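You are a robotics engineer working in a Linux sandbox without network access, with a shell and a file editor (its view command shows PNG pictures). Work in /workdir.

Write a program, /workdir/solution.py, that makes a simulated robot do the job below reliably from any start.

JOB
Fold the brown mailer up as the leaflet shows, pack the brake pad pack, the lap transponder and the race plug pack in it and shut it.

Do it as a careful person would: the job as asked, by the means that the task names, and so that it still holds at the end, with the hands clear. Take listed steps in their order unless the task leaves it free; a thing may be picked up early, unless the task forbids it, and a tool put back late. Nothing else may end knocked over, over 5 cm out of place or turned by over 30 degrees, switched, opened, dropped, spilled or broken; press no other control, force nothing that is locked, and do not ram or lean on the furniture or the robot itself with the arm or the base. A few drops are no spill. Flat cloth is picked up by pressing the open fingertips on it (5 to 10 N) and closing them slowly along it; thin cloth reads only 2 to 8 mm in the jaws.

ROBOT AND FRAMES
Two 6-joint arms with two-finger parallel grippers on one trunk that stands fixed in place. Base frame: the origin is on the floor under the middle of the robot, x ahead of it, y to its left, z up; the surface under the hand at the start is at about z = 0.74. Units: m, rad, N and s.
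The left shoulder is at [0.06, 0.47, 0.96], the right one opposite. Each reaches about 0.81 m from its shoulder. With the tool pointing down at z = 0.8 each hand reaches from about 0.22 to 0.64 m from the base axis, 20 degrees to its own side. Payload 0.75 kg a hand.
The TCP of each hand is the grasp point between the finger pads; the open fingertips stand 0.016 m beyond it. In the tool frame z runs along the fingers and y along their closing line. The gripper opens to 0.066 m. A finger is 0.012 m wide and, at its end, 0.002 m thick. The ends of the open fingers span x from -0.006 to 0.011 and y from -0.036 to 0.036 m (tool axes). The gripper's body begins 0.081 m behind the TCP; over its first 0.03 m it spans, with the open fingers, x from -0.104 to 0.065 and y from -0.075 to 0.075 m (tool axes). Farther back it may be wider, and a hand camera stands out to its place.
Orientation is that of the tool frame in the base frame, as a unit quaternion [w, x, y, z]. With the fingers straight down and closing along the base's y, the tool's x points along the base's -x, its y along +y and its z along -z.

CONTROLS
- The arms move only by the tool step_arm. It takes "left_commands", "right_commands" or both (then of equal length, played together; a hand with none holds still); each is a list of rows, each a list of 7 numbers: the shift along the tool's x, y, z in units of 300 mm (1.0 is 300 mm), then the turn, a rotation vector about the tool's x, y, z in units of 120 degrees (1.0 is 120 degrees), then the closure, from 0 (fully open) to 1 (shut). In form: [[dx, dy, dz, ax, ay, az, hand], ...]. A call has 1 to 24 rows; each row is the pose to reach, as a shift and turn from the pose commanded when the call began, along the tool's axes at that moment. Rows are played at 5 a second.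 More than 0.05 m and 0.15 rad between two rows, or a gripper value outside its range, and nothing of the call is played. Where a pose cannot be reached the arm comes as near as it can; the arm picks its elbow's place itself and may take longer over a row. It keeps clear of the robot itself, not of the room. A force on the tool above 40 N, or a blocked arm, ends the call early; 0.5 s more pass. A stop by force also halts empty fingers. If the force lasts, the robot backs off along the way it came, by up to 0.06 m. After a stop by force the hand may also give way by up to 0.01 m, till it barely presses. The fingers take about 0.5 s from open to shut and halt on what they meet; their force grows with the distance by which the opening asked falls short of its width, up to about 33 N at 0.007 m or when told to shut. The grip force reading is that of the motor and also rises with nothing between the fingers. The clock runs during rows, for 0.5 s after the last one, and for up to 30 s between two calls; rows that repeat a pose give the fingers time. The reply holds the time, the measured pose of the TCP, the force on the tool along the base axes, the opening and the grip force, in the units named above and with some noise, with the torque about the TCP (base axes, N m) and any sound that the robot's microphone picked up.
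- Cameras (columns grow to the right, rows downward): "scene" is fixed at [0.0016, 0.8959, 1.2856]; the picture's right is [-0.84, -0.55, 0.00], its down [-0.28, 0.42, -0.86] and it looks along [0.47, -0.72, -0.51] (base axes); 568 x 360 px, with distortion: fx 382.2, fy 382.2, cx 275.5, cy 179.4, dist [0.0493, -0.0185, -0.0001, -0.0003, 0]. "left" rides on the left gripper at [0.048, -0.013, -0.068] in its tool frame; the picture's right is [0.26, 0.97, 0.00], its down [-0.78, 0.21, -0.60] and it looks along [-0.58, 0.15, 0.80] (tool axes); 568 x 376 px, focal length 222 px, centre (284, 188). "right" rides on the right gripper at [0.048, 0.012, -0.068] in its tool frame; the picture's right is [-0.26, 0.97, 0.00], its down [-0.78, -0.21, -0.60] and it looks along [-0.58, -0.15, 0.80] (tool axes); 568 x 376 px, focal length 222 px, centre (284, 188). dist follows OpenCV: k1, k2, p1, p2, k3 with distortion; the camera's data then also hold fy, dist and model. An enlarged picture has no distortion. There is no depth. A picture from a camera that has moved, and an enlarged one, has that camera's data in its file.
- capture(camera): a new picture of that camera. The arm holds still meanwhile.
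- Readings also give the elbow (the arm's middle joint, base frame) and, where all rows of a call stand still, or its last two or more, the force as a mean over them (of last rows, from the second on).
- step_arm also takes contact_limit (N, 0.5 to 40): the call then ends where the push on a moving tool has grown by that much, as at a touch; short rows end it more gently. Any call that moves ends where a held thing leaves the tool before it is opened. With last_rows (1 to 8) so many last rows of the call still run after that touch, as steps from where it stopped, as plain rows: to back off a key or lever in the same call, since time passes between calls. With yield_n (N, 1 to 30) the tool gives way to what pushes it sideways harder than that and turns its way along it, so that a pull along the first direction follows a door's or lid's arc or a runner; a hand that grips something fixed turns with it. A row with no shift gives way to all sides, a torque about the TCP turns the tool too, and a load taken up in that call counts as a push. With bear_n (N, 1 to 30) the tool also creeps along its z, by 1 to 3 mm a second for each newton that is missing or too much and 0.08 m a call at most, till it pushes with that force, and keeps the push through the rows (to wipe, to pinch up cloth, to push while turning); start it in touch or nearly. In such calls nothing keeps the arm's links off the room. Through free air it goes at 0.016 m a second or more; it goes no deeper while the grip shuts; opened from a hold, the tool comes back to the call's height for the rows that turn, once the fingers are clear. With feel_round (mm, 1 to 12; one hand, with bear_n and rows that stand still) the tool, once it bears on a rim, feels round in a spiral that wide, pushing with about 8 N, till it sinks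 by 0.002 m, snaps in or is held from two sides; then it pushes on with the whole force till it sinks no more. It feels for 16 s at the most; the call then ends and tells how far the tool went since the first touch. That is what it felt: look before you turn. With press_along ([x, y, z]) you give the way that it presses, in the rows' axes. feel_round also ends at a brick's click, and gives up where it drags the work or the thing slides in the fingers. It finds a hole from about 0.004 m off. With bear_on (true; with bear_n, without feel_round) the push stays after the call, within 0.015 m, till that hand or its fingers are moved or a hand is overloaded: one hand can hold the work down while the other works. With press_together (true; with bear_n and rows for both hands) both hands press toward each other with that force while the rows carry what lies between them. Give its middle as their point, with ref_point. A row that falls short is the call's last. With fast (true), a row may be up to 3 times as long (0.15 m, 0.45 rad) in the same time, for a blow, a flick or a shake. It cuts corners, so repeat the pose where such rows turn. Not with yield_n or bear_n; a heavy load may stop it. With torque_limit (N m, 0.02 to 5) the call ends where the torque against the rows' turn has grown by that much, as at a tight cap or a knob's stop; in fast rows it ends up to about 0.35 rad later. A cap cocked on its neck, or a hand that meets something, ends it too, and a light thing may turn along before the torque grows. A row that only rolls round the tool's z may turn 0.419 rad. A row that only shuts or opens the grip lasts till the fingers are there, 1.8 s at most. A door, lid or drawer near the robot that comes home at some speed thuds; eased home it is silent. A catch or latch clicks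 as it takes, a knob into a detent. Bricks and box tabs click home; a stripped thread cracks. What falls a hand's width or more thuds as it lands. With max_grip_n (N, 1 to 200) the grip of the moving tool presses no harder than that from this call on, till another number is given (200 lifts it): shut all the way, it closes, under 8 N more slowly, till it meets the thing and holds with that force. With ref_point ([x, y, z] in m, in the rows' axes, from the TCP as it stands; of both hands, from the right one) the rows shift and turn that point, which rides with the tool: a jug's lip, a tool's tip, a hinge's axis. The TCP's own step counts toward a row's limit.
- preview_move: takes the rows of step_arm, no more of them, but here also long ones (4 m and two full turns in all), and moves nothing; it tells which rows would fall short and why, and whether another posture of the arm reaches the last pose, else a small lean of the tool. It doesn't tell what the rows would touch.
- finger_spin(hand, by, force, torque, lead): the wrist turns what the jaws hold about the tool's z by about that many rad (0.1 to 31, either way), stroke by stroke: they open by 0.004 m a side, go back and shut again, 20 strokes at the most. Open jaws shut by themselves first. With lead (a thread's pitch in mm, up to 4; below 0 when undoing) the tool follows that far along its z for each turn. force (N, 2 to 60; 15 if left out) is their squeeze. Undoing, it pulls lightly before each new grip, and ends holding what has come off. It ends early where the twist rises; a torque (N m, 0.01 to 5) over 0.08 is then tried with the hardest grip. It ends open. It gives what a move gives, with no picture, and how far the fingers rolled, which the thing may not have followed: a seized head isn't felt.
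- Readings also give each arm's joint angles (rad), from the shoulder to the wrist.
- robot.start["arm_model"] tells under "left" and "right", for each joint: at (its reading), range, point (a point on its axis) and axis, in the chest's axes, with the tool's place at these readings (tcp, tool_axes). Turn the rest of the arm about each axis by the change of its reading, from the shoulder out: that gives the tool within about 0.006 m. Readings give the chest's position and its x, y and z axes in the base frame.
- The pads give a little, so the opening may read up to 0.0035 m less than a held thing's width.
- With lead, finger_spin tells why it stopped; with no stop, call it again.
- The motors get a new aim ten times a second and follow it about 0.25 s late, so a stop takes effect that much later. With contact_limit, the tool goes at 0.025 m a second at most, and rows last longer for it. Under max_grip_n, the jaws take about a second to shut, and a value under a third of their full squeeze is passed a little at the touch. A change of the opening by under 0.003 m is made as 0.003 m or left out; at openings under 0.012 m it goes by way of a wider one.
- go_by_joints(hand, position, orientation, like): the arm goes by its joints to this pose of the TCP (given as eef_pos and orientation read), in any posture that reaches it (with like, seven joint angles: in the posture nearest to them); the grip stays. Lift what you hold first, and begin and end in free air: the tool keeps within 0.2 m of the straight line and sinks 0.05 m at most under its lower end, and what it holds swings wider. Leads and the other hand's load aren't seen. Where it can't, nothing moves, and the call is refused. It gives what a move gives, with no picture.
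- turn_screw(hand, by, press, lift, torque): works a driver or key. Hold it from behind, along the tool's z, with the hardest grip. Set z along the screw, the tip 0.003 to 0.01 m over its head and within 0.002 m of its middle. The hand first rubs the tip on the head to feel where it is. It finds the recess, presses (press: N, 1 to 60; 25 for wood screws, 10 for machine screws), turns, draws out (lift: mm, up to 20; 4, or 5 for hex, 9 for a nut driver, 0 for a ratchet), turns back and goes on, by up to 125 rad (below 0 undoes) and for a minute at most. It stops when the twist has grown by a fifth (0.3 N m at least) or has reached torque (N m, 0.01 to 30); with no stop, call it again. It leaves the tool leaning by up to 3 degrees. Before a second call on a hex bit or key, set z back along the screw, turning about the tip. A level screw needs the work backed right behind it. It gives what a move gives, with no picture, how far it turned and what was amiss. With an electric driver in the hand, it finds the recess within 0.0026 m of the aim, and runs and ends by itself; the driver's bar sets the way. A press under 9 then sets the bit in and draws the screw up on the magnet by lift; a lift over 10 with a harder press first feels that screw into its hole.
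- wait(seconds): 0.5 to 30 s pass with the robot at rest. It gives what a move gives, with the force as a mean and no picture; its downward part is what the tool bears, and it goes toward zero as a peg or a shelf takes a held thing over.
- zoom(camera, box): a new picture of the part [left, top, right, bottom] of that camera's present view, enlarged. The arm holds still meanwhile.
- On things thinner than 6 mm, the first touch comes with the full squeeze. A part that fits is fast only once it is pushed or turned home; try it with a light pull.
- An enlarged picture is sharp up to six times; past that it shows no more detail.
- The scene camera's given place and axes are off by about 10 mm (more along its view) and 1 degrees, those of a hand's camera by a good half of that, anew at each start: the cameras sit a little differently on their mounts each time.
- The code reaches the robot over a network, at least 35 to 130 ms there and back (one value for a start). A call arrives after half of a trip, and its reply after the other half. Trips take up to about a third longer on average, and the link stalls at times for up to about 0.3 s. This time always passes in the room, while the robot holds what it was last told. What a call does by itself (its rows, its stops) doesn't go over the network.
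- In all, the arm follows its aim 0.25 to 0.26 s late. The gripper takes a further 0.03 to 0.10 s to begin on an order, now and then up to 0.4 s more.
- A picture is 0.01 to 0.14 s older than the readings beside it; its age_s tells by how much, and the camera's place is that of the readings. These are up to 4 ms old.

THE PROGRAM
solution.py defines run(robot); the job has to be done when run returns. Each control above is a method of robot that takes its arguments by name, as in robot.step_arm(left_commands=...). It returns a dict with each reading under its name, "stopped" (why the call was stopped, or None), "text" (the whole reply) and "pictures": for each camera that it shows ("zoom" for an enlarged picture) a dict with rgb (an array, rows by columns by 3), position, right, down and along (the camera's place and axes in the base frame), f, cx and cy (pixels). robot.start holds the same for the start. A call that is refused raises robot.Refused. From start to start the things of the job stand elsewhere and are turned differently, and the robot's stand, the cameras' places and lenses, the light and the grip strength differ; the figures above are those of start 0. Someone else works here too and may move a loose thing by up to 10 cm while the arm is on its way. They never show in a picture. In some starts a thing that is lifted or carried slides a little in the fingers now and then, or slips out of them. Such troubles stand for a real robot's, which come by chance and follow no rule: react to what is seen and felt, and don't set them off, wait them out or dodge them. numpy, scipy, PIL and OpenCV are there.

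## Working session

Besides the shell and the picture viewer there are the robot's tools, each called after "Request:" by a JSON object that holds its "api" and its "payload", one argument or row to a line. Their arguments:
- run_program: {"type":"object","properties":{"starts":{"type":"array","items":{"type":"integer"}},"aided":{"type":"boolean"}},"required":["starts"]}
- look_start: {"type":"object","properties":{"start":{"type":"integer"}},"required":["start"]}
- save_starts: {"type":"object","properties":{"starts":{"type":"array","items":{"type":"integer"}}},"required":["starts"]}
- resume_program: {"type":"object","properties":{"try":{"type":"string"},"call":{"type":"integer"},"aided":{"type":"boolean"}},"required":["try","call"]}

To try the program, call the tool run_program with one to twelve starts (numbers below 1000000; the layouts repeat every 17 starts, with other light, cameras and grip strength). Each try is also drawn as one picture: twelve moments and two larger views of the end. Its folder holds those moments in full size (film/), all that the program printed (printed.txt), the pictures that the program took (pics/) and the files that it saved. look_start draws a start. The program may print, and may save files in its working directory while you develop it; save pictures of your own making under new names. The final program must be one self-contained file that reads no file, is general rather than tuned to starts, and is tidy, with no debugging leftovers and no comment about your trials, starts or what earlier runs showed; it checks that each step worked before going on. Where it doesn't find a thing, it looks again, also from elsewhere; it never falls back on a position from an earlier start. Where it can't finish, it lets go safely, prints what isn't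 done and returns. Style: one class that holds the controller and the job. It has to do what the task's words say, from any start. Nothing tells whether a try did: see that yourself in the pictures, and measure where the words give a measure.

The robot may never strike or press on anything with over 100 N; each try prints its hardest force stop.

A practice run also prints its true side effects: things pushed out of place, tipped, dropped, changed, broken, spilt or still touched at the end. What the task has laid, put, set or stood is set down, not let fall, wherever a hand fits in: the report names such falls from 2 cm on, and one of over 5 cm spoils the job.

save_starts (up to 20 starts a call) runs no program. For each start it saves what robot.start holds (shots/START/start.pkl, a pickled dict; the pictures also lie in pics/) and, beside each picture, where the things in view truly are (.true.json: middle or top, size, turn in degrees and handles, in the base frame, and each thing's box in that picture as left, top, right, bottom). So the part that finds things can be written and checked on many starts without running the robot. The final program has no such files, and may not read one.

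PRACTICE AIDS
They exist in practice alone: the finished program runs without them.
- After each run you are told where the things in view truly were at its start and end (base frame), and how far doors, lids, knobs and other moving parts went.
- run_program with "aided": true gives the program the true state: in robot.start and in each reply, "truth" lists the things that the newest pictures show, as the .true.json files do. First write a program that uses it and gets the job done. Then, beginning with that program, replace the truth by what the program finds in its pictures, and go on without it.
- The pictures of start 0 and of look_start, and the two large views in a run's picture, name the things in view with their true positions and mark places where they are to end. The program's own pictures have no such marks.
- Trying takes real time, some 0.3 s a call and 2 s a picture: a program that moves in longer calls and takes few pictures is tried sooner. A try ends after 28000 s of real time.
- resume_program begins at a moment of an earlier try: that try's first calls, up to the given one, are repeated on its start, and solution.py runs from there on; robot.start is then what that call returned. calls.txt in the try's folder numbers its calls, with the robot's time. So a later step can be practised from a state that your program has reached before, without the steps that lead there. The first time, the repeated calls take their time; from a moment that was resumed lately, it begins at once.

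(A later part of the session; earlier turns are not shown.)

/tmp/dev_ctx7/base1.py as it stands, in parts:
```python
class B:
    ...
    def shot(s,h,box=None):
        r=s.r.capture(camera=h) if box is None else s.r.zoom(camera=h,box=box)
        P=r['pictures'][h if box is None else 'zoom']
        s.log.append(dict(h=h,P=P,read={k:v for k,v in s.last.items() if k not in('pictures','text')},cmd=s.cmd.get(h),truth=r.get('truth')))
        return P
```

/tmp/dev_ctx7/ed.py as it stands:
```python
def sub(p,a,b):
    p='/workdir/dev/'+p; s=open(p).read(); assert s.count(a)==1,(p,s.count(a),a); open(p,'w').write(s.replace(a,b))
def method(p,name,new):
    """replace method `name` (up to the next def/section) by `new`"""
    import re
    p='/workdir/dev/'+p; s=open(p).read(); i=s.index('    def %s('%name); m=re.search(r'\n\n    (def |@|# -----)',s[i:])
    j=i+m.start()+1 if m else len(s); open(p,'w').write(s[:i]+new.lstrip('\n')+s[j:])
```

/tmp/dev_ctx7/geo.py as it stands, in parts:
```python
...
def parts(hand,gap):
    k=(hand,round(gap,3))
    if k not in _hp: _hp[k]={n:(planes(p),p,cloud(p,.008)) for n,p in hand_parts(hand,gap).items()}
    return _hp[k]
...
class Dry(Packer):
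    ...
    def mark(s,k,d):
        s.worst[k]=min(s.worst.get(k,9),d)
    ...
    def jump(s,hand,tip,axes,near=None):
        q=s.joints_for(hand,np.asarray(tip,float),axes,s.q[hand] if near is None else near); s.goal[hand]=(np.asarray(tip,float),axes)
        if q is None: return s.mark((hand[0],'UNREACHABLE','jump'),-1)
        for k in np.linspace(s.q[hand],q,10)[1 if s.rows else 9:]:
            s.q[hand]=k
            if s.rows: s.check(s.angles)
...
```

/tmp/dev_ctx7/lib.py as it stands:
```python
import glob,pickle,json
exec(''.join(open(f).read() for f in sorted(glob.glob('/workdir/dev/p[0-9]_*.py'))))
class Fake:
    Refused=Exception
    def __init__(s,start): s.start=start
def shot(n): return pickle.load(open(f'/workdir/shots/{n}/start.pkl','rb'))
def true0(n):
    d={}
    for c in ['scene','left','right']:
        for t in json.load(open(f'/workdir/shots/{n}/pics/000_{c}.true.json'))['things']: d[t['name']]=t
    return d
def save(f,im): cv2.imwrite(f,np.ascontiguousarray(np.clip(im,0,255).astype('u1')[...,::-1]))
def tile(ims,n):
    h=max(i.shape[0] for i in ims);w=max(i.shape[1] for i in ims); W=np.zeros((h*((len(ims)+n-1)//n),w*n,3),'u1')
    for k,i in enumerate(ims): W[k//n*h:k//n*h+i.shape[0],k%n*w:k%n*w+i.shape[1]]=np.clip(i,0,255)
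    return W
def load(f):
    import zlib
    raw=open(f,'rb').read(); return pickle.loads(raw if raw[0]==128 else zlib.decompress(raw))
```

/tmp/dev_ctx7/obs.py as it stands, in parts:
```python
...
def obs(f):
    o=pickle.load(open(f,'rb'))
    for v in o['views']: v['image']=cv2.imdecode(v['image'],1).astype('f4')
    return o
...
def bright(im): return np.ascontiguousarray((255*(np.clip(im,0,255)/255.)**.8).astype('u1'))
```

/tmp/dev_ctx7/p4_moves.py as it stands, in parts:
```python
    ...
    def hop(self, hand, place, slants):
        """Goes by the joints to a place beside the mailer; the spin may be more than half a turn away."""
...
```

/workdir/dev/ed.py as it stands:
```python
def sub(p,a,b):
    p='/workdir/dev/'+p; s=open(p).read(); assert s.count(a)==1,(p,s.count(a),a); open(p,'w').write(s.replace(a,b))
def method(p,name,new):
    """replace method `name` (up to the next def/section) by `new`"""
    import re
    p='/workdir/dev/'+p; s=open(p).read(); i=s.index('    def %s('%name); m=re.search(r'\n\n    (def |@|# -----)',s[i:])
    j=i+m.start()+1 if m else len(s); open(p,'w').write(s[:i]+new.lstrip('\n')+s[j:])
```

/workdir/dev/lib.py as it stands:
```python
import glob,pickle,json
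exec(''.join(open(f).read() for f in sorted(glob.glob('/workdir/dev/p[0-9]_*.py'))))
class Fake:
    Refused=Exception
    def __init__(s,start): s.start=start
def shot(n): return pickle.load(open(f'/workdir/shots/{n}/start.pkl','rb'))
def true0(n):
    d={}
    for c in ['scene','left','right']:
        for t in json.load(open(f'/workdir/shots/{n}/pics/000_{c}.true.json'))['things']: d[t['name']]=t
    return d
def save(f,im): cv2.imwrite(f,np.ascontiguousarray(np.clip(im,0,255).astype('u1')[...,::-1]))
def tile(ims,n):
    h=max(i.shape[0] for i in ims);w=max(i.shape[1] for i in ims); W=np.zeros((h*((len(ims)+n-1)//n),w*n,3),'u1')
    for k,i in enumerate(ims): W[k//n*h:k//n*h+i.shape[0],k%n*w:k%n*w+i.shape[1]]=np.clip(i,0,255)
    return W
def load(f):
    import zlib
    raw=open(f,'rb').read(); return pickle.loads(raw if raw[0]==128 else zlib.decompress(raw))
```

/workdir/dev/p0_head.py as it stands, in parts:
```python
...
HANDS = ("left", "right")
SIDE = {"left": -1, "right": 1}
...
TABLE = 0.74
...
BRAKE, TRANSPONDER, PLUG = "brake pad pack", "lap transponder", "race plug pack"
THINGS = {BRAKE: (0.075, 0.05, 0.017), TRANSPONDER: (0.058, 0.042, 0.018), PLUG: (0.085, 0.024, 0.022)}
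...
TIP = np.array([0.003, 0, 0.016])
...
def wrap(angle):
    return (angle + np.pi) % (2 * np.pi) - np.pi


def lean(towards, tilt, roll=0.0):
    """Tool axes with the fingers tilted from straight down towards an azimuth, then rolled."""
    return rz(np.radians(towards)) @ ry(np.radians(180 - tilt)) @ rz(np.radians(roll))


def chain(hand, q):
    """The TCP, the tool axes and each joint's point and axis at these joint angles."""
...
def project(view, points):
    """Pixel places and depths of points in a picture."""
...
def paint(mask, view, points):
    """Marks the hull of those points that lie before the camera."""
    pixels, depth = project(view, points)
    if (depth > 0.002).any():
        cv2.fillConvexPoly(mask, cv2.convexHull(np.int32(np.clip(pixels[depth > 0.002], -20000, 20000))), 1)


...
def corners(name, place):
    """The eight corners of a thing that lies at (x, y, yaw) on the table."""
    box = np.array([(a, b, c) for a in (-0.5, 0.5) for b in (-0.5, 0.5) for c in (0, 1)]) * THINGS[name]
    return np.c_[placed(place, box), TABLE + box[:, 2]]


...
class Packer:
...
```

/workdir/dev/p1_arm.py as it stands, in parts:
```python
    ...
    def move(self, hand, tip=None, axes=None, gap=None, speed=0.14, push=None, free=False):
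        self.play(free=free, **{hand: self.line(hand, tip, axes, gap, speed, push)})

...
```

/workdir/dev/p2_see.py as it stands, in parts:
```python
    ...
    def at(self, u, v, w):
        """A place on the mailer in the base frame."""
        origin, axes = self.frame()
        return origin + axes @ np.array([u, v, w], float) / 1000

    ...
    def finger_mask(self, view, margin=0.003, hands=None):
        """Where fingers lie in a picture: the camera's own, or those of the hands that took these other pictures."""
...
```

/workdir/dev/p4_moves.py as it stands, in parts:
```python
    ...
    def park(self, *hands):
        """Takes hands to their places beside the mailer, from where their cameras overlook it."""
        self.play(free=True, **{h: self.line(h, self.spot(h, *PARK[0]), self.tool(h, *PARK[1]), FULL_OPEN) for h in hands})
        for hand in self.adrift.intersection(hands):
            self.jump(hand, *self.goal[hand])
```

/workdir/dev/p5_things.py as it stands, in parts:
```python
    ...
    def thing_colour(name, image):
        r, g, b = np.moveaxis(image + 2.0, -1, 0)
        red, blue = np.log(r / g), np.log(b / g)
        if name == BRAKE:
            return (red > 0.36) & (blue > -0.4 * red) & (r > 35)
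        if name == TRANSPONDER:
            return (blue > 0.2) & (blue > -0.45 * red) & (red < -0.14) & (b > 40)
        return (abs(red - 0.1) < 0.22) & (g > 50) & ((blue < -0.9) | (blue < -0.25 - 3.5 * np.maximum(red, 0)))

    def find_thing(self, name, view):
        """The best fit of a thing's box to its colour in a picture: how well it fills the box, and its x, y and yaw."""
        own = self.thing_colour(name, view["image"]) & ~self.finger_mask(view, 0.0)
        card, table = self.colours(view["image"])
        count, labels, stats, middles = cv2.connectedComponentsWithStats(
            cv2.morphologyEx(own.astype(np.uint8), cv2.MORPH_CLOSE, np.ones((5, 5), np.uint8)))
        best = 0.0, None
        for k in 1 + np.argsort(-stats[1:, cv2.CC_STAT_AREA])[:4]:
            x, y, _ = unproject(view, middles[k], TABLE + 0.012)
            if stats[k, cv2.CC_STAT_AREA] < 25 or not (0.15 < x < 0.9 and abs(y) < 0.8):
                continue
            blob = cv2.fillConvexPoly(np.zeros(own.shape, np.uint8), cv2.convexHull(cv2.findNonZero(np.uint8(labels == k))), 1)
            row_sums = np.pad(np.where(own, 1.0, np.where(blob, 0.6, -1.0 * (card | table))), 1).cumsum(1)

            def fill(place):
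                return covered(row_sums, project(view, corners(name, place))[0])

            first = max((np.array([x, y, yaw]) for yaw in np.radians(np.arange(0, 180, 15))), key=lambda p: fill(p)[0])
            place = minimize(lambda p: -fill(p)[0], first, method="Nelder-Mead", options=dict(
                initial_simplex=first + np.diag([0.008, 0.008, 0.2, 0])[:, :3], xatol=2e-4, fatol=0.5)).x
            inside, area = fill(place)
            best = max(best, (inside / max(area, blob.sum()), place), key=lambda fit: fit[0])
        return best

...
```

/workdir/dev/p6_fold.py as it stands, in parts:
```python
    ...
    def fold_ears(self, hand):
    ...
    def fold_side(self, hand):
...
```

Request:
{"api": "resume_program", "payload": {
  "try": "052_start15",
  "call": 443,
  "aided": true
}}

```text
start 15: the program ran to its end; ended at 782 s after 46 calls; force stops 0; side effects: none; picture: runs/056_start15/film.png
truly, at the start (base frame, m): brown mailer middle [0.415, -0.14, 0.741], turned -20.0 degrees; brake pad pack middle [0.446, 0.355, 0.748], turned -161.0 degrees; brown mailer inside top [0.416, -0.136, 0.743], turned -20.0 degrees; lap transponder middle [0.511, -0.356, 0.749], turned -83.0 degrees; race plug pack middle [0.408, -0.334, 0.751], turned -162.0 degrees; brown mailer front wall middle [0.386, -0.218, 0.741], turned to 0.0 degrees (shut 90.0, open 0.0); brown mailer right front ear middle [0.489, -0.255, 0.741], turned to -0.0 degrees (shut 90.0, open 0.0); brown mailer left back ear middle [0.341, -0.025, 0.741], turned to 0.0 degrees (shut 90.0, open 0.0); brown mailer left front ear middle [0.285, -0.179, 0.741], turned to -0.0 degrees (shut 90.0, open 0.0); brown mailer left lid wing middle [0.38, 0.05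, 0.741], turned to 0.0 degrees (shut 90.0, open 0.0); brown mailer left inner wall middle [0.243, -0.077, 0.741], turned to 0.0 degrees (shut 90.0, open 0.0); brown mailer left wall top middle [0.273, -0.088, 0.741], turned to 0.0 degrees (shut 90.0, open 0.0); brown mailer left outer wall middle [0.304, -0.099, 0.741], turned to -0.0 degrees (shut 90.0, open 0.0); brown mailer right outer wall middle [0.526, -0.181, 0.741], turned to -0.0 degrees (shut 90.0, open 0.0); brown mailer right wall top middle [0.557, -0.192, 0.741], turned to 0.0 degrees (shut 90.0, open 0.0); brown mailer back wall middle [0.444, -0.061, 0.741], turned to -0.0 degrees (shut 90.0, open 0.0)
truly, at the end (base frame, m): brown mailer middle [0.385, 0.007, 0.741], turned -94.0 degrees; brown mailer left wall top middle [0.392, 0.092, 0.801], turned to 80.8 degrees (shut 90.0, open 0.0); brown mailer right wall top middle [0.379, -0.078, 0.801], turned to 80.6 degrees (shut 90.0, open 0.0); brown mailer left outer wall middle [0.392, 0.095, 0.771], turned to 89.6 degrees (shut 90.0, open 0.0); brown mailer right outer wall middle [0.379, -0.082, 0.771], turned to 89.6 degrees (shut 90.0, open 0.0); brown mailer left lid wing middle [0.392, 0.083, 0.777], turned to 90.1 degrees (shut 90.0, open 0.0); brown mailer left inner wall middle [0.391, 0.088, 0.773], turned to 98.4 degrees (shut 90.0, open 0.0); brown mailer right inner wall middle [0.379, -0.074, 0.773], turned to 98.7 degrees (shut 90.0, open 0.0); brown mailer lid middle [0.386, 0.007, 0.798], turned to 91.3 degrees (shut 90.0, open 0.0); brown mailer front wall middle [0.331, 0.011, 0.771], turned to 89.2 degrees (shut 90.0, open 0.0); brown mailer tuck flap middle [0.334, 0.011, 0.77], turned to 88.3 degrees (shut 90.0, open 0.0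); brown mailer back wall middle [0.438, 0.003, 0.771], turned to 91.2 degrees (shut 90.0, open 0.0)
truly, parts that move: brown mailer front wall turns from 90 (shut) to 0 (open) degrees: 0 at the start, 0 to 89.5 on the way, 89.2 at the end; brown mailer right front ear turns from 90 (shut) to 0 (open) degrees: -0 at the start, -0 to -0 on the way, -0 at the end; brown mailer left back ear turns from 90 (shut) to 0 (open) degrees: 0 at the start, 0 to 89.6 on the way, 89.6 at the end; brown mailer left front ear turns from 90 (shut) to 0 (open) degrees: -0 at the start, -0 to -0 on the way, -0 at the end; brown mailer left lid wing turns from 90 (shut) to 0 (open) degrees: 0 at the start, 0 to 90.2 on the way, 90.1 at the end; brown mailer left inner wall turns from 90 (shut) to 0 (open) degrees: 0 at the start, 0 to 98.5 on the way, 98.4 at the end; brown mailer left wall top turns from 90 (shut) to 0 (open) degrees: 0 at the start, 0 to 80.8 on the way, 80.8 at the end; brown mailer left outer wall turns from 90 (shut) to 0 (open) degrees: -0 at the start, -0 to 90.4 on the way, 89.6 at the end
[obs t=705 #448] q0.93 moved [ 3.  3. -1.] lid=3 tuck=-2 | l [-88. -23.  63.]/[-0.6 -0.9 -1.2]
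[105 t=721 #453] back=87.0 lid=-5.7 tuck=98.5 | M [-3. -1.  1.] 1.0 t0 | l [-85. -28.  63.]/[-0.8 -0.9 -1.4]
[obs t=726 #459] q0.91 moved [-0. -1.  0.] lid=-0 tuck=54 | l [-85. -28.  62.]/[-0.9 -0.9 -1.6]
[lid 62 t=741 #465] lid=63.5 RW=88.3 | M [-0. -6.  2.] -3.3 t0 | l [-87. -27.  62.]/[-1.6 -0.5 -2.5] r [ 14. -27. 100.]/[ 1.6 -0.1 -3.4]
[obs t=746 #470] q0.88 moved [-5. -2. -3.] lid=34 tuck=56 | l [-87. -27.  61.]/[-2.3 -0.6 -2.9]
[62 t=757 #475] lid=61.4 RW=88.2 tuck=110.6 | M [-3. -2.  1.] 0.9 t0 | l [-88. -27.  61.]/[-1.6 -0.6 -2.9] r [  3. -30.  87.]/[-0.6 -1.3 -0.5]
   pressed #478 r [  5.2 -45.9  63. ]/[ 1.8 -0.2 -3.4] g49.2 F[ 6. -4.  4.]
[obs t=772 #482] q0.95 moved [ 0. -0.  0.] back=92 lid=90 tuck=86(88) | l [-88. -27.  61.]/[-1.5 -0.5 -3. ]
[obs t=782 #489] q0.93 moved [-0.  0. -0.] lid=87(91) |
```

```bash
cd /workdir; cat > dev/range.py <<'EOF'
import sys,io,contextlib
exec(open('/workdir/dev/lib.py').read()); exec(open('/workdir/dev/geo.py').read())
class Quick(Dry):
    def check(s,angles):
        for h in HANDS:
            tcp,A,pts,_=chain(h,s.q[h])
            w=tcp+np.vstack([p for _,p,_ in parts(h,.066).values()])@A.T
            s.mark((h[0],'PLAT'),np.maximum(w[:,0]-.185,w[:,2]-.845).min()); s.mark((h[0],'q4'),(abs(s.q[h][4])-.1)*.04)
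    def say(s,*a,**k): return {}
    def observe(s,*a,**k): pass
    def trace(s,r): pass
    def until(s,done,step,*a,**k): step(*a)
def test(place):
    s=Quick(place); out=[]
    for h in HANDS: s.jump(h,[.36,-SIDE[h]*.15,.88],lean(SIDE[h]*60,10,SIDE[h]*70))
    s.park(*HANDS); s.angles.update(front=86,back=87,lid=5); s.sounds=[]
    def ears():
        for h in HANDS[::-1]: s.angles.update(front=78,back=78); s.fold_ears(h)
    def sides():
        for h in HANDS[::-1]:
            try: s.fold_side(h)
            except Stuck: s.park(*HANDS)
    def pack():
        for h in HANDS:
            s.hop(h,(290,-30,100),(0,23,-90))
            for u in (-36,40): s.move(h,s.at(u,1,95)); s.move(h,s.at(u,1,10)); s.move(h,s.at(u,1,95))
            s.park(h)
    for n,f in (('ears',ears),('sides',sides),('pack',pack),('wings',s.fold_wings),('shut',s.shut)):
        s.worst={}
        with contextlib.redirect_stdout(io.StringIO()): f()
        bad=['%s %.0f'%(' '.join(k),d*1000) for k,d in s.worst.items() if d<.006]
        if bad: out.append(n+': '+', '.join(bad))
    return '%s %s'%(place,' | '.join(out))
from multiprocessing import Pool
P=[(x,0,-90) for x in (.34,.35,.36,.37,.38,.39,.40,.41)]+[(.375,y,-90) for y in (-.04,-.02,.02,.04)]+[(.375,0,-90+a) for a in (-10,-5,5,10)]
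for r in Pool(2).imap(test,P): print(r)
EOF
export OMP_NUM_THREADS=1 OPENBLAS_NUM_THREADS=1; time python3 dev/range.py
```

```text
(0.34, 0, -90) ears: l PLAT -13, l q4 6, r PLAT -13, r q4 6 | pack: l PLAT 2, r PLAT 2
(0.35, 0, -90) ears: l PLAT -7, r PLAT -7
(0.36, 0, -90) ears: l PLAT -5, r PLAT -5
(0.37, 0, -90) ears: l PLAT 5, r PLAT 5
(0.38, 0, -90) 
(0.39, 0, -90) 
(0.4, 0, -90) shut: r UNREACHABLE  -1000
(0.41, 0, -90) shut: r UNREACHABLE  -1000
(0.375, -0.04, -90) pack: l UNREACHABLE  -1000
(0.375, -0.02, -90) 
(0.375, 0.02, -90) 
(0.375, 0.04, -90) shut: r UNREACHABLE  -1000
(0.375, 0, -100) ears: r PLAT -7, r q4 6 | sides: r q4 3
(0.375, 0, -95) ears: r PLAT 1 | sides: r q4 6
(0.375, 0, -85) ears: l PLAT 1 | sides: l q4 6
(0.375, 0, -80) ears: l PLAT -7, l q4 6 | sides: l q4 3 | shut: r q4 5, r UNREACHABLE  -1000
real	0m12.775s
user	0m24.343s
sys	0m0.135s
```

```bash
cd /workdir
python3 - <<'EOF'
exec(open('/workdir/dev/obs.py').read())
ims=[]
for r in ('052_15','049_6'):
  for f in sorted(glob.glob('/workdir/data/%s/o*.pkl'%r)):
    o=obs(f); s=Packer(Fake(shot(0))); s.place=o['place']
    if o['label'].startswith('packed') or (o['label']=='obs:' and f[-7:]>'350'):
        out=[]
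        for n in THINGS:
            t=o['truth'].get(n)
            if t and abs(t['centre'][1])<.12:
                for v in o['views']:
                    fill,p=s.find_thing(n,v)
                    out.append('%s %s %.2f %s'%(n[:3],v['camera'][0],fill,None if p is None else np.r_[(p[:2]-t['centre'][:2]-o['gauge'][:2])*1000,np.degrees(wrap(2*(p[2]-np.radians(t['yaw'])))/2)].round(0)))
        print(f[-12:],o['label'][:10],'; '.join(out))
        if r=='052_15' and o['label'][0]=='p': ims.append(bright(o['views'][0]['image']))
    if o['label']=='over' and len(o['views'])==2:
        for v in o['views']:
            for n in THINGS:
                if abs(v['gap']-THINGS[n][1])<.004:
                    tcp,tool=v['tool']; tip=tcp+tool@TIP; A=lean(0,23,180); t0=np.array([.4,0,TABLE+THINGS[n][2]-.0095]); M=A@tool.T
                    w=dict(v,at=t0+M@(v['at']-tip),axes=M@v['axes'],tool=(t0-A@TIP,A))
                    fill,p=s.find_thing(n,w); print('   in hand',n,round(fill,2),p-[.4,0,0],'true',(np.array(o['truth'][n]['centre'])+[*o['gauge'][:2],0]-tip).round(4))
                    if r=='052_15': ims.append(bright(v['image']))
save('/tmp/a.png',tile([cv2.resize(i,None,fx=.7,fy=.7) for i in ims[::2]+ims[1::2]],3))
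EOF
```

```text
   in hand brake pad pack 0.94 [ 0.0029  0.     -0.0106] true [ 0.0026 -0.0001  0.0027]
_15/o365.pkl packed bra bra l 0.84 [-1. -0. -0.]
_15/o370.pkl obs: bra l 0.00 None; bra r 0.80 [ 4. 18.  4.]; bra s 0.76 [ 1. 15. 10.]
   in hand lap transponder 0.7 [-0.0025 -0.0008  0.0359] true [-0.0025 -0.0009 -0.0013]
_15/o391.pkl packed lap bra r 0.89 [ 1.  2. -2.]; lap r 0.71 [-0.  0.  2.]
_15/o396.pkl obs: bra l 0.07 [  4. -49.   4.]; bra r 0.82 [ 4. 18.  5.]; bra s 0.73 [ 3. 14.  3.]; lap l 0.72 [  2. -13.   0.]; lap r 0.00 [  7. 171.   7.]; lap s 0.00 None
   in hand race plug pack 0.25 [-0.0352 -0.0135  0.9691] true [-0.0035  0.0001  0.0011]
_15/o415.pkl packed rac bra r 0.89 [0. 3. 0.]; lap r 0.67 [-0.  0.  1.]; rac r 0.18 [-22.  29.  78.]
_15/o420.pkl obs: bra l 0.25 [  3. -53.   4.]; bra r 0.75 [ 3. 27.  3.]; bra s 0.61 [ 4. 36.  2.]; lap l 0.59 [  3. -26.  -3.]; lap r 0.00 None; lap s 0.00 None; rac l 0.57 [ 3. -8. -0.]; rac r 0.49 [ 4. 12. 10.]; rac s 0.00 None
   in hand brake pad pack 0.9 [ 0.0028 -0.     -0.0201] true [0.0035 0.0005 0.003 ]
9_6/o352.pkl packed bra bra l 0.84 [-1. -1.  1.]
9_6/o354.pkl packed bra bra l 0.83 [ 1. -0.  1.]
9_6/o359.pkl obs: bra l 0.21 [  4. -32.   3.]; bra r 0.72 [2. 8. 7.]; bra s 0.78 [ 2.  1. -0.]
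   in hand lap transponder 0.72 [0.0009 0.0004 0.0265] true [ 0.0029 -0.0007 -0.0002]
9_6/o377.pkl packed lap bra r 0.94 [-0.  1.  1.]; lap r 0.78 [-0.  1. -1.]
9_6/o379.pkl packed lap bra r 0.93 [-0.  1.  1.]; lap r 0.80 [-0.  0.  1.]
9_6/o384.pkl obs: bra l 0.34 [  3. -45.  -1.]; bra r 0.88 [-0.  6.  1.]; bra s 0.85 [ 1.  1. -0.]; lap l 0.64 [ 2. -6. -1.]; lap r 0.33 [ 1. 38. -2.]; lap s 0.72 [ 1.  1. -0.]
   in hand race plug pack 0.88 [ 0.0001 -0.0012  0.0019] true [-0.     -0.0012 -0.0033]
9_6/o401.pkl packed rac bra r 0.69 [1. 1. 1.]; lap r 0.54 [-0. -0.  2.]; rac r 0.67 [ 3.  4. -0.]
9_6/o406.pkl obs: bra l 0.37 [  0. -46.  -1.]; bra r 0.09 [13. 84. 89.]; bra s 0.55 [ 1.  2. -1.]; lap l 0.00 None; lap r 0.21 [ 2. 33.  3.]; lap s 0.49 [ 1. -0.  3.]; rac l 0.59 [  4. -35.  -3.]; rac r 0.29 [18. 16. 32.]; rac s 0.26 [34. 13. 90.]
```

View /tmp/a.png

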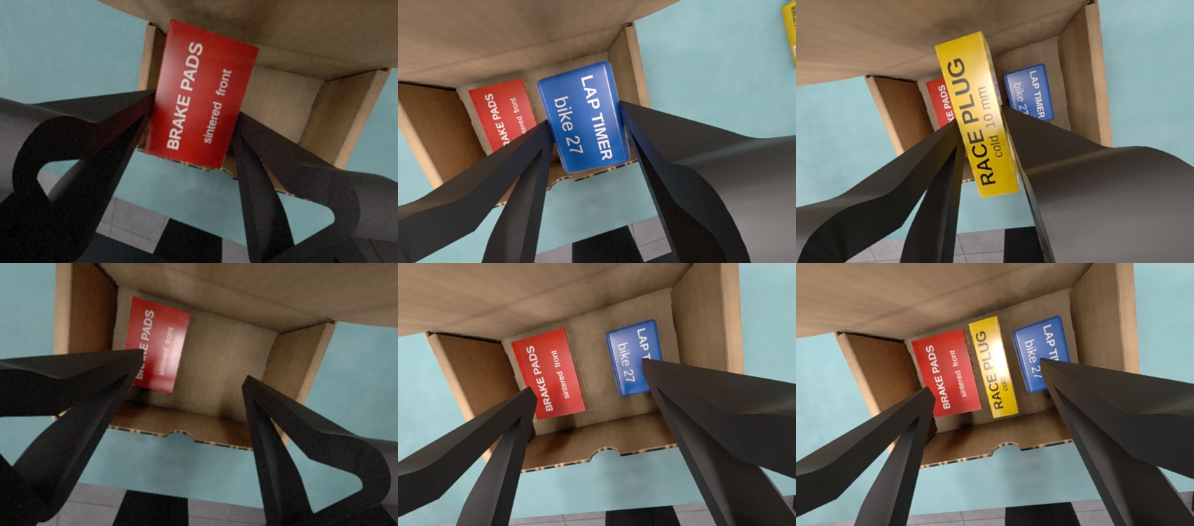

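```bash
cd /workdir; python3 - <<'EOF'
exec(open('/workdir/dev/obs.py').read())
ims=[]; H=np.zeros((376,568,3),'f4')
s=Packer(Fake(shot(0)))
for f,k in (('052_15/o411',1),('052_15/o415',0),('049_6/o401',0)):
    o=obs('/workdir/data/%s.pkl'%f); v=o['views'][k]; im=bright(v['image']); m=s.thing_colour(PLUG,v['image']); im[m]=im[m]//2+np.uint8([0,0,127]); ims.append(im)
def plot(H,px,ch):
    r,g,b=(px+2).T; x=((np.log(r/g)+.3)*600).astype(int).clip(0,567); y=(-np.log(b/g)*150+20).astype(int).clip(0,375); np.add.at(H[...,ch],(y,x),1)
H2=H.copy()
for f in glob.glob('/workdir/data/*/o*.pkl'):
    o=pickle.load(open(f,'rb')); t=o['truth'].get(PLUG)
    if not t or not o['label'].startswith(('pick','packed','over')): continue
    o=obs(f)
    for v in o['views']:
        if v['camera']=='scene' or t['tilt']>3: continue
        c=corners(PLUG,np.r_[t['centre'][:2],np.radians(t['yaw'])]+(o['gauge'] if o['gauge'] is not None else 0))+[0,0,t['centre'][2]-.751]
        m=np.zeros(v['image'].shape[:2],'u1'); paint(m,v,c); fm=s.finger_mask(v)
        a=(cv2.erode(m,np.ones((9,9)))>0)&~fm; b=(cv2.dilate(m,np.ones((11,11)))==0)&~fm
        plot(H,v['image'][a&(v['image'][...,1]>50)],1); plot(H,v['image'][b&(v['image'][...,1]>50)],0)
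        for sel,ch in ((a,1),(b,0)):
            r,g,bb=(v['image'][sel]+2).T; np.add.at(H2[...,ch],((-np.log(bb/g)*150+20).astype(int).clip(0,375),(g*2).astype(int).clip(0,567)),1)
for h in (H,H2):
    h=np.ascontiguousarray((np.log1p(h)*50).clip(0,255).astype('u1'))
    for y in (0,.5,1,1.5,2): h[int(y*150+20),::4]=255
    h[::4,180]=255; h[::4,300]=255; ims.append(h)
save('/tmp/a.png',tile(ims,3))
EOF
```

```text
(no output)
```

View /tmp/a.png

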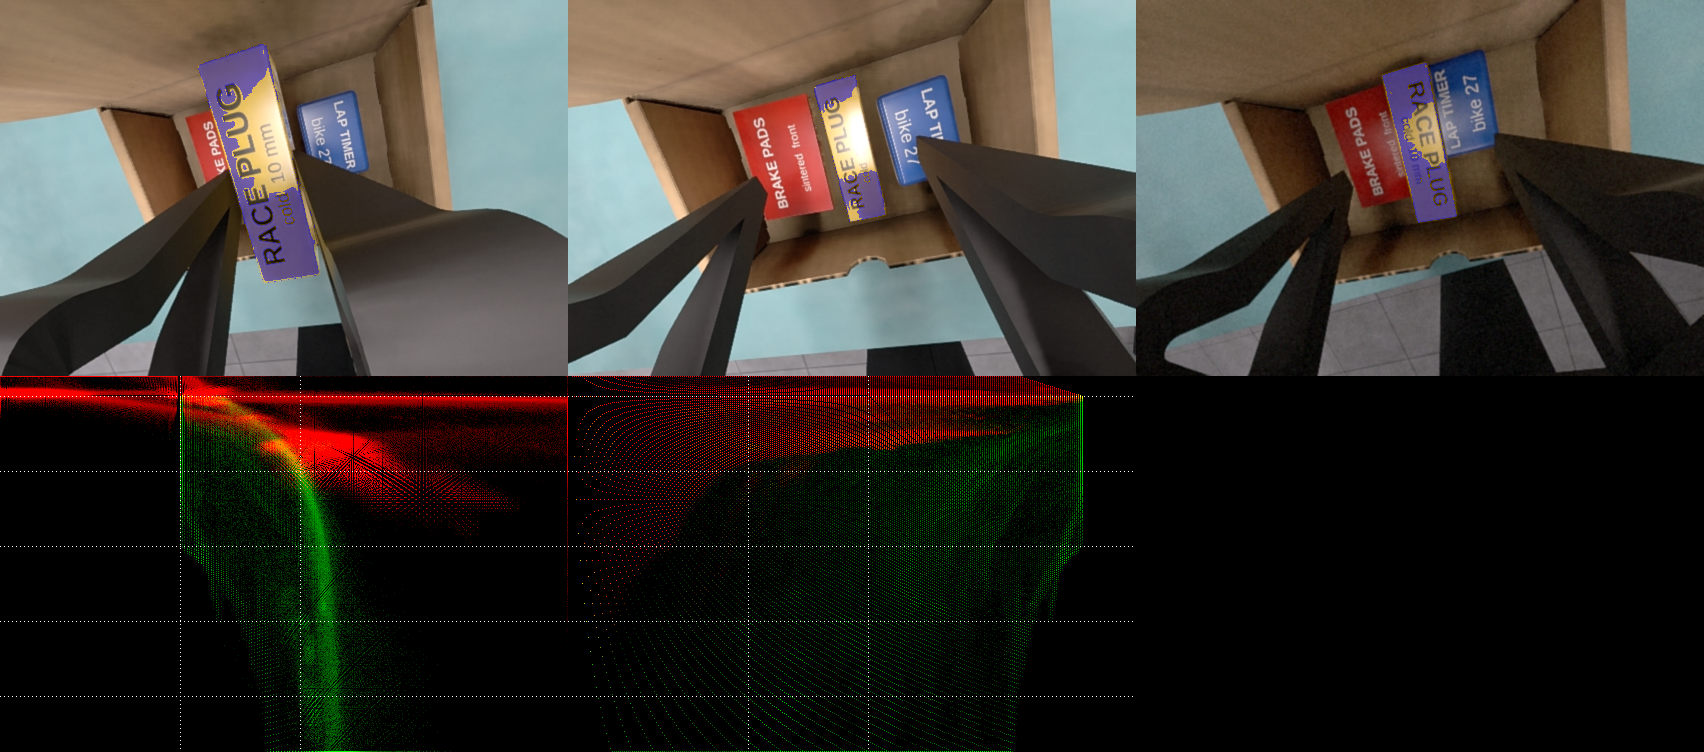

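```bash
cd /workdir; cat > dev/t_things.py <<'EOF'
exec(open('/workdir/dev/obs.py').read())
cv2.setNumThreads(1)
def one(f):
    o=pickle.load(open(f,'rb')); out=[]
    if not o['label'].startswith(('pick','packed','over','survey','held')): return out
    o=obs(f); s=Packer(Fake(shot(0))); g=o['gauge'] if o['gauge'] is not None else np.zeros(3)
    for n in THINGS:
        t=o['truth'].get(n)
        if not t: continue
        for v in o['views']:
            c=np.array(t['centre'])+[*g[:2],0]; px,d=project(v,corners(n,np.r_[c[:2],np.radians(t['yaw'])])+[0,0,c[2]-.75]); kind=o['label'][:6]+v['camera'][0].replace('l','h').replace('r','h')
            if d.min()<.02 or px.min()<0 or (px>v['image'].shape[1::-1]).any(): continue
            if o['label'] in ('over','held'):
                if abs(v['gap']-THINGS[n][1])>.004: continue
                tcp,tool=v['tool']; tip=tcp+tool@TIP; A=lean(0,23,180); t0=np.array([.4,0,TABLE+THINGS[n][2]-.0095]); M=A@tool.T
                v=dict(v,at=t0+M@(v['at']-tip),axes=M@v['axes'],tool=(t0-A@TIP,A)); c=t0+M@(c-tip); yaw=0
            else:
                yaw=np.radians(t['yaw'])
                if s.finger_mask(v,0)[tuple(px[:,::-1].astype(int).T)].sum()>2: continue
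            fill,p=s.find_thing(n,v)
            out.append((kind,n,fill,99 if p is None else np.linalg.norm(p[:2]-c[:2])*1000,99 if p is None else abs(np.degrees(wrap(2*(p[2]-yaw))/2)),f[14:]))
    return out
from multiprocessing import Pool
R=sum(Pool(2).map(one,sorted(glob.glob('/workdir/data/*/o*.pkl'))),[])
for kind in sorted({r[0] for r in R}):
    for n in THINGS:
        a=np.array([r[2:5] for r in R if r[:2]==(kind,n)])
        if len(a):
            ok=a[:,0]>.6; print(kind,n[:4],len(a),'found',ok.sum(),'fill',np.percentile(a[:,0],[0,20,50]).round(2),'err',ok.any() and (np.percentile(a[ok,1],[50,90,100]).round(1),np.percentile(a[ok,2],[90,100]).round(1)))
EOF
export OMP_NUM_THREADS=1 OPENBLAS_NUM_THREADS=1; python3 dev/t_things.py | sed 's/array//g'
python3 - <<'EOF'
exec(open('/workdir/dev/ed.py').read())
f='p5_things.py'
sub(f,'((blue < -0.9) | (blue','((blue < np.interp(g, [60, 110], [-0.9, -0.58])) | (blue')
sub(f,'''        count, labels, stats, middles = cv2.connectedComponentsWithStats(
            cv2.morphologyEx(own.astype(np.uint8), cv2.MORPH_CLOSE, np.ones((5, 5), np.uint8)))
''','''        patches = cv2.morphologyEx(own.astype(np.uint8), cv2.MORPH_OPEN, cv2.getStructuringElement(cv2.MORPH_CROSS, (3, 3)))
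        glare = 2 * int(0.015 * view["f"] / max(view["at"][2] - TABLE, 0.08)) + 1
        _, labels, stats, middles = cv2.connectedComponentsWithStats(
            cv2.morphologyEx(patches, cv2.MORPH_CLOSE, np.ones((glare, glare), np.uint8)))
''')
EOF
echo; python3 dev/t_things.py | sed 's/array//g'
```

```text
overh brak 4 found 4 fill [0.88 0.89 0.9 ] err (([0.7, 1.1, 1.2]), ([1. , 1.1]))
overh lap  4 found 4 fill [0.7  0.7  0.71] err (([1.1, 2.1, 2.3]), ([1.9, 2.1]))
overh race 4 found 1 fill [0.25 0.26 0.27] err (([0.1, 0.1, 0.1]), ([0.1, 0.1]))
packedh brak 18 found 16 fill [0.54 0.83 0.84] err (([1.4, 1.9, 2.8]), ([1.4, 2.2]))
packedh lap  11 found 8 fill [0.27 0.56 0.7 ] err (([0.4, 0.9, 1.2]), ([1. , 1.9]))
packedh race 4 found 2 fill [0.17 0.18 0.42] err (([6.3, 7.1, 7.3]), ([0.9, 1. ]))
pickh brak 8 found 8 fill [0.86 0.88 0.93] err (([2.2, 5.2, 6.8]), ([1.3, 1.6]))
pickh lap  5 found 5 fill [0.79 0.82 0.83] err (([0.6, 0.9, 1.1]), ([0.9, 0.9]))
pickh race 8 found 8 fill [0.8  0.83 0.91] err (([1.1, 1.6, 1.6]), ([1.2, 1.4]))
surveyh brak 43 found 39 fill [0.33 0.79 0.84] err (([ 5.8,  7.3, 17.3]), ([ 4.4, 43.6]))
surveyh lap  39 found 36 fill [0.52 0.69 0.78] err (([2.3, 5. , 7.9]), ([30.5, 52.5]))
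surveyh race 36 found 31 fill [0.28 0.67 0.87] err (([ 2.6,  6. , 12.2]), ([ 3.4, 22.9]))
surveys brak 12 found 10 fill [0.24 0.66 0.92] err (([3.5, 7.9, 9.3]), ([3.2, 3.4]))
surveys lap  12 found 12 fill [0.73 0.79 0.83] err (([2.4, 4.1, 5.9]), ([5.1, 6.6]))
surveys race 12 found 11 fill [0.41 0.8  0.85] err (([2.9, 5.8, 6.9]), ([4. , 9.4]))

overh brak 4 found 4 fill [0.82 0.83 0.85] err (([0.9, 2.9, 3.7]), ([1.6, 1.6]))
overh lap  4 found 4 fill [0.71 0.72 0.72] err (([0.8, 2.2, 2.7]), ([3.2, 4.2]))
overh race 4 found 4 fill [0.8  0.82 0.84] err (([0.4, 1. , 1.2]), ([0.9, 1.1]))
packedh brak 18 found 16 fill [0.54 0.81 0.84] err (([1.3, 1.9, 2.7]), ([1.4, 2.2]))
packedh lap  11 found 8 fill [0.16 0.5  0.7 ] err (([0.5, 0.9, 1.2]), ([2.2, 2.9]))
packedh race 4 found 2 fill [0.2  0.43 0.63] err (([7.1, 7.1, 7.1]), ([0.9, 1. ]))
pickh brak 8 found 8 fill [0.85 0.88 0.92] err (([2.2, 5.1, 6.4]), ([1.1, 1.2]))
pickh lap  5 found 5 fill [0.79 0.82 0.83] err (([0.6, 0.9, 1.1]), ([0.8, 0.9]))
pickh race 8 found 8 fill [0.77 0.8  0.87] err (([0.9, 1.5, 1.6]), ([1.4, 1.6]))
surveyh brak 43 found 39 fill [0.24 0.78 0.84] err (([ 5.7,  7.1, 17.3]), ([ 4.1, 43.6]))
surveyh lap  39 found 36 fill [0.51 0.69 0.77] err (([2.4, 4.9, 6. ]), ([30.6, 90. ]))
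surveyh race 36 found 29 fill [0.32 0.63 0.87] err (([ 2.6,  6.7, 14.3]), ([2.4, 3.5]))
surveys brak 12 found 11 fill [0.24 0.7  0.88] err (([3.6, 7.4, 9.6]), ([2.2, 5.1]))
surveys lap  12 found 12 fill [0.69 0.79 0.82] err (([2.4, 4.1, 5.4]), ([6.2, 6.6]))
surveys race 12 found 11 fill [0.17 0.81 0.89] err (([2.8, 6.2, 7.5]), ([3.9, 9.4]))
```

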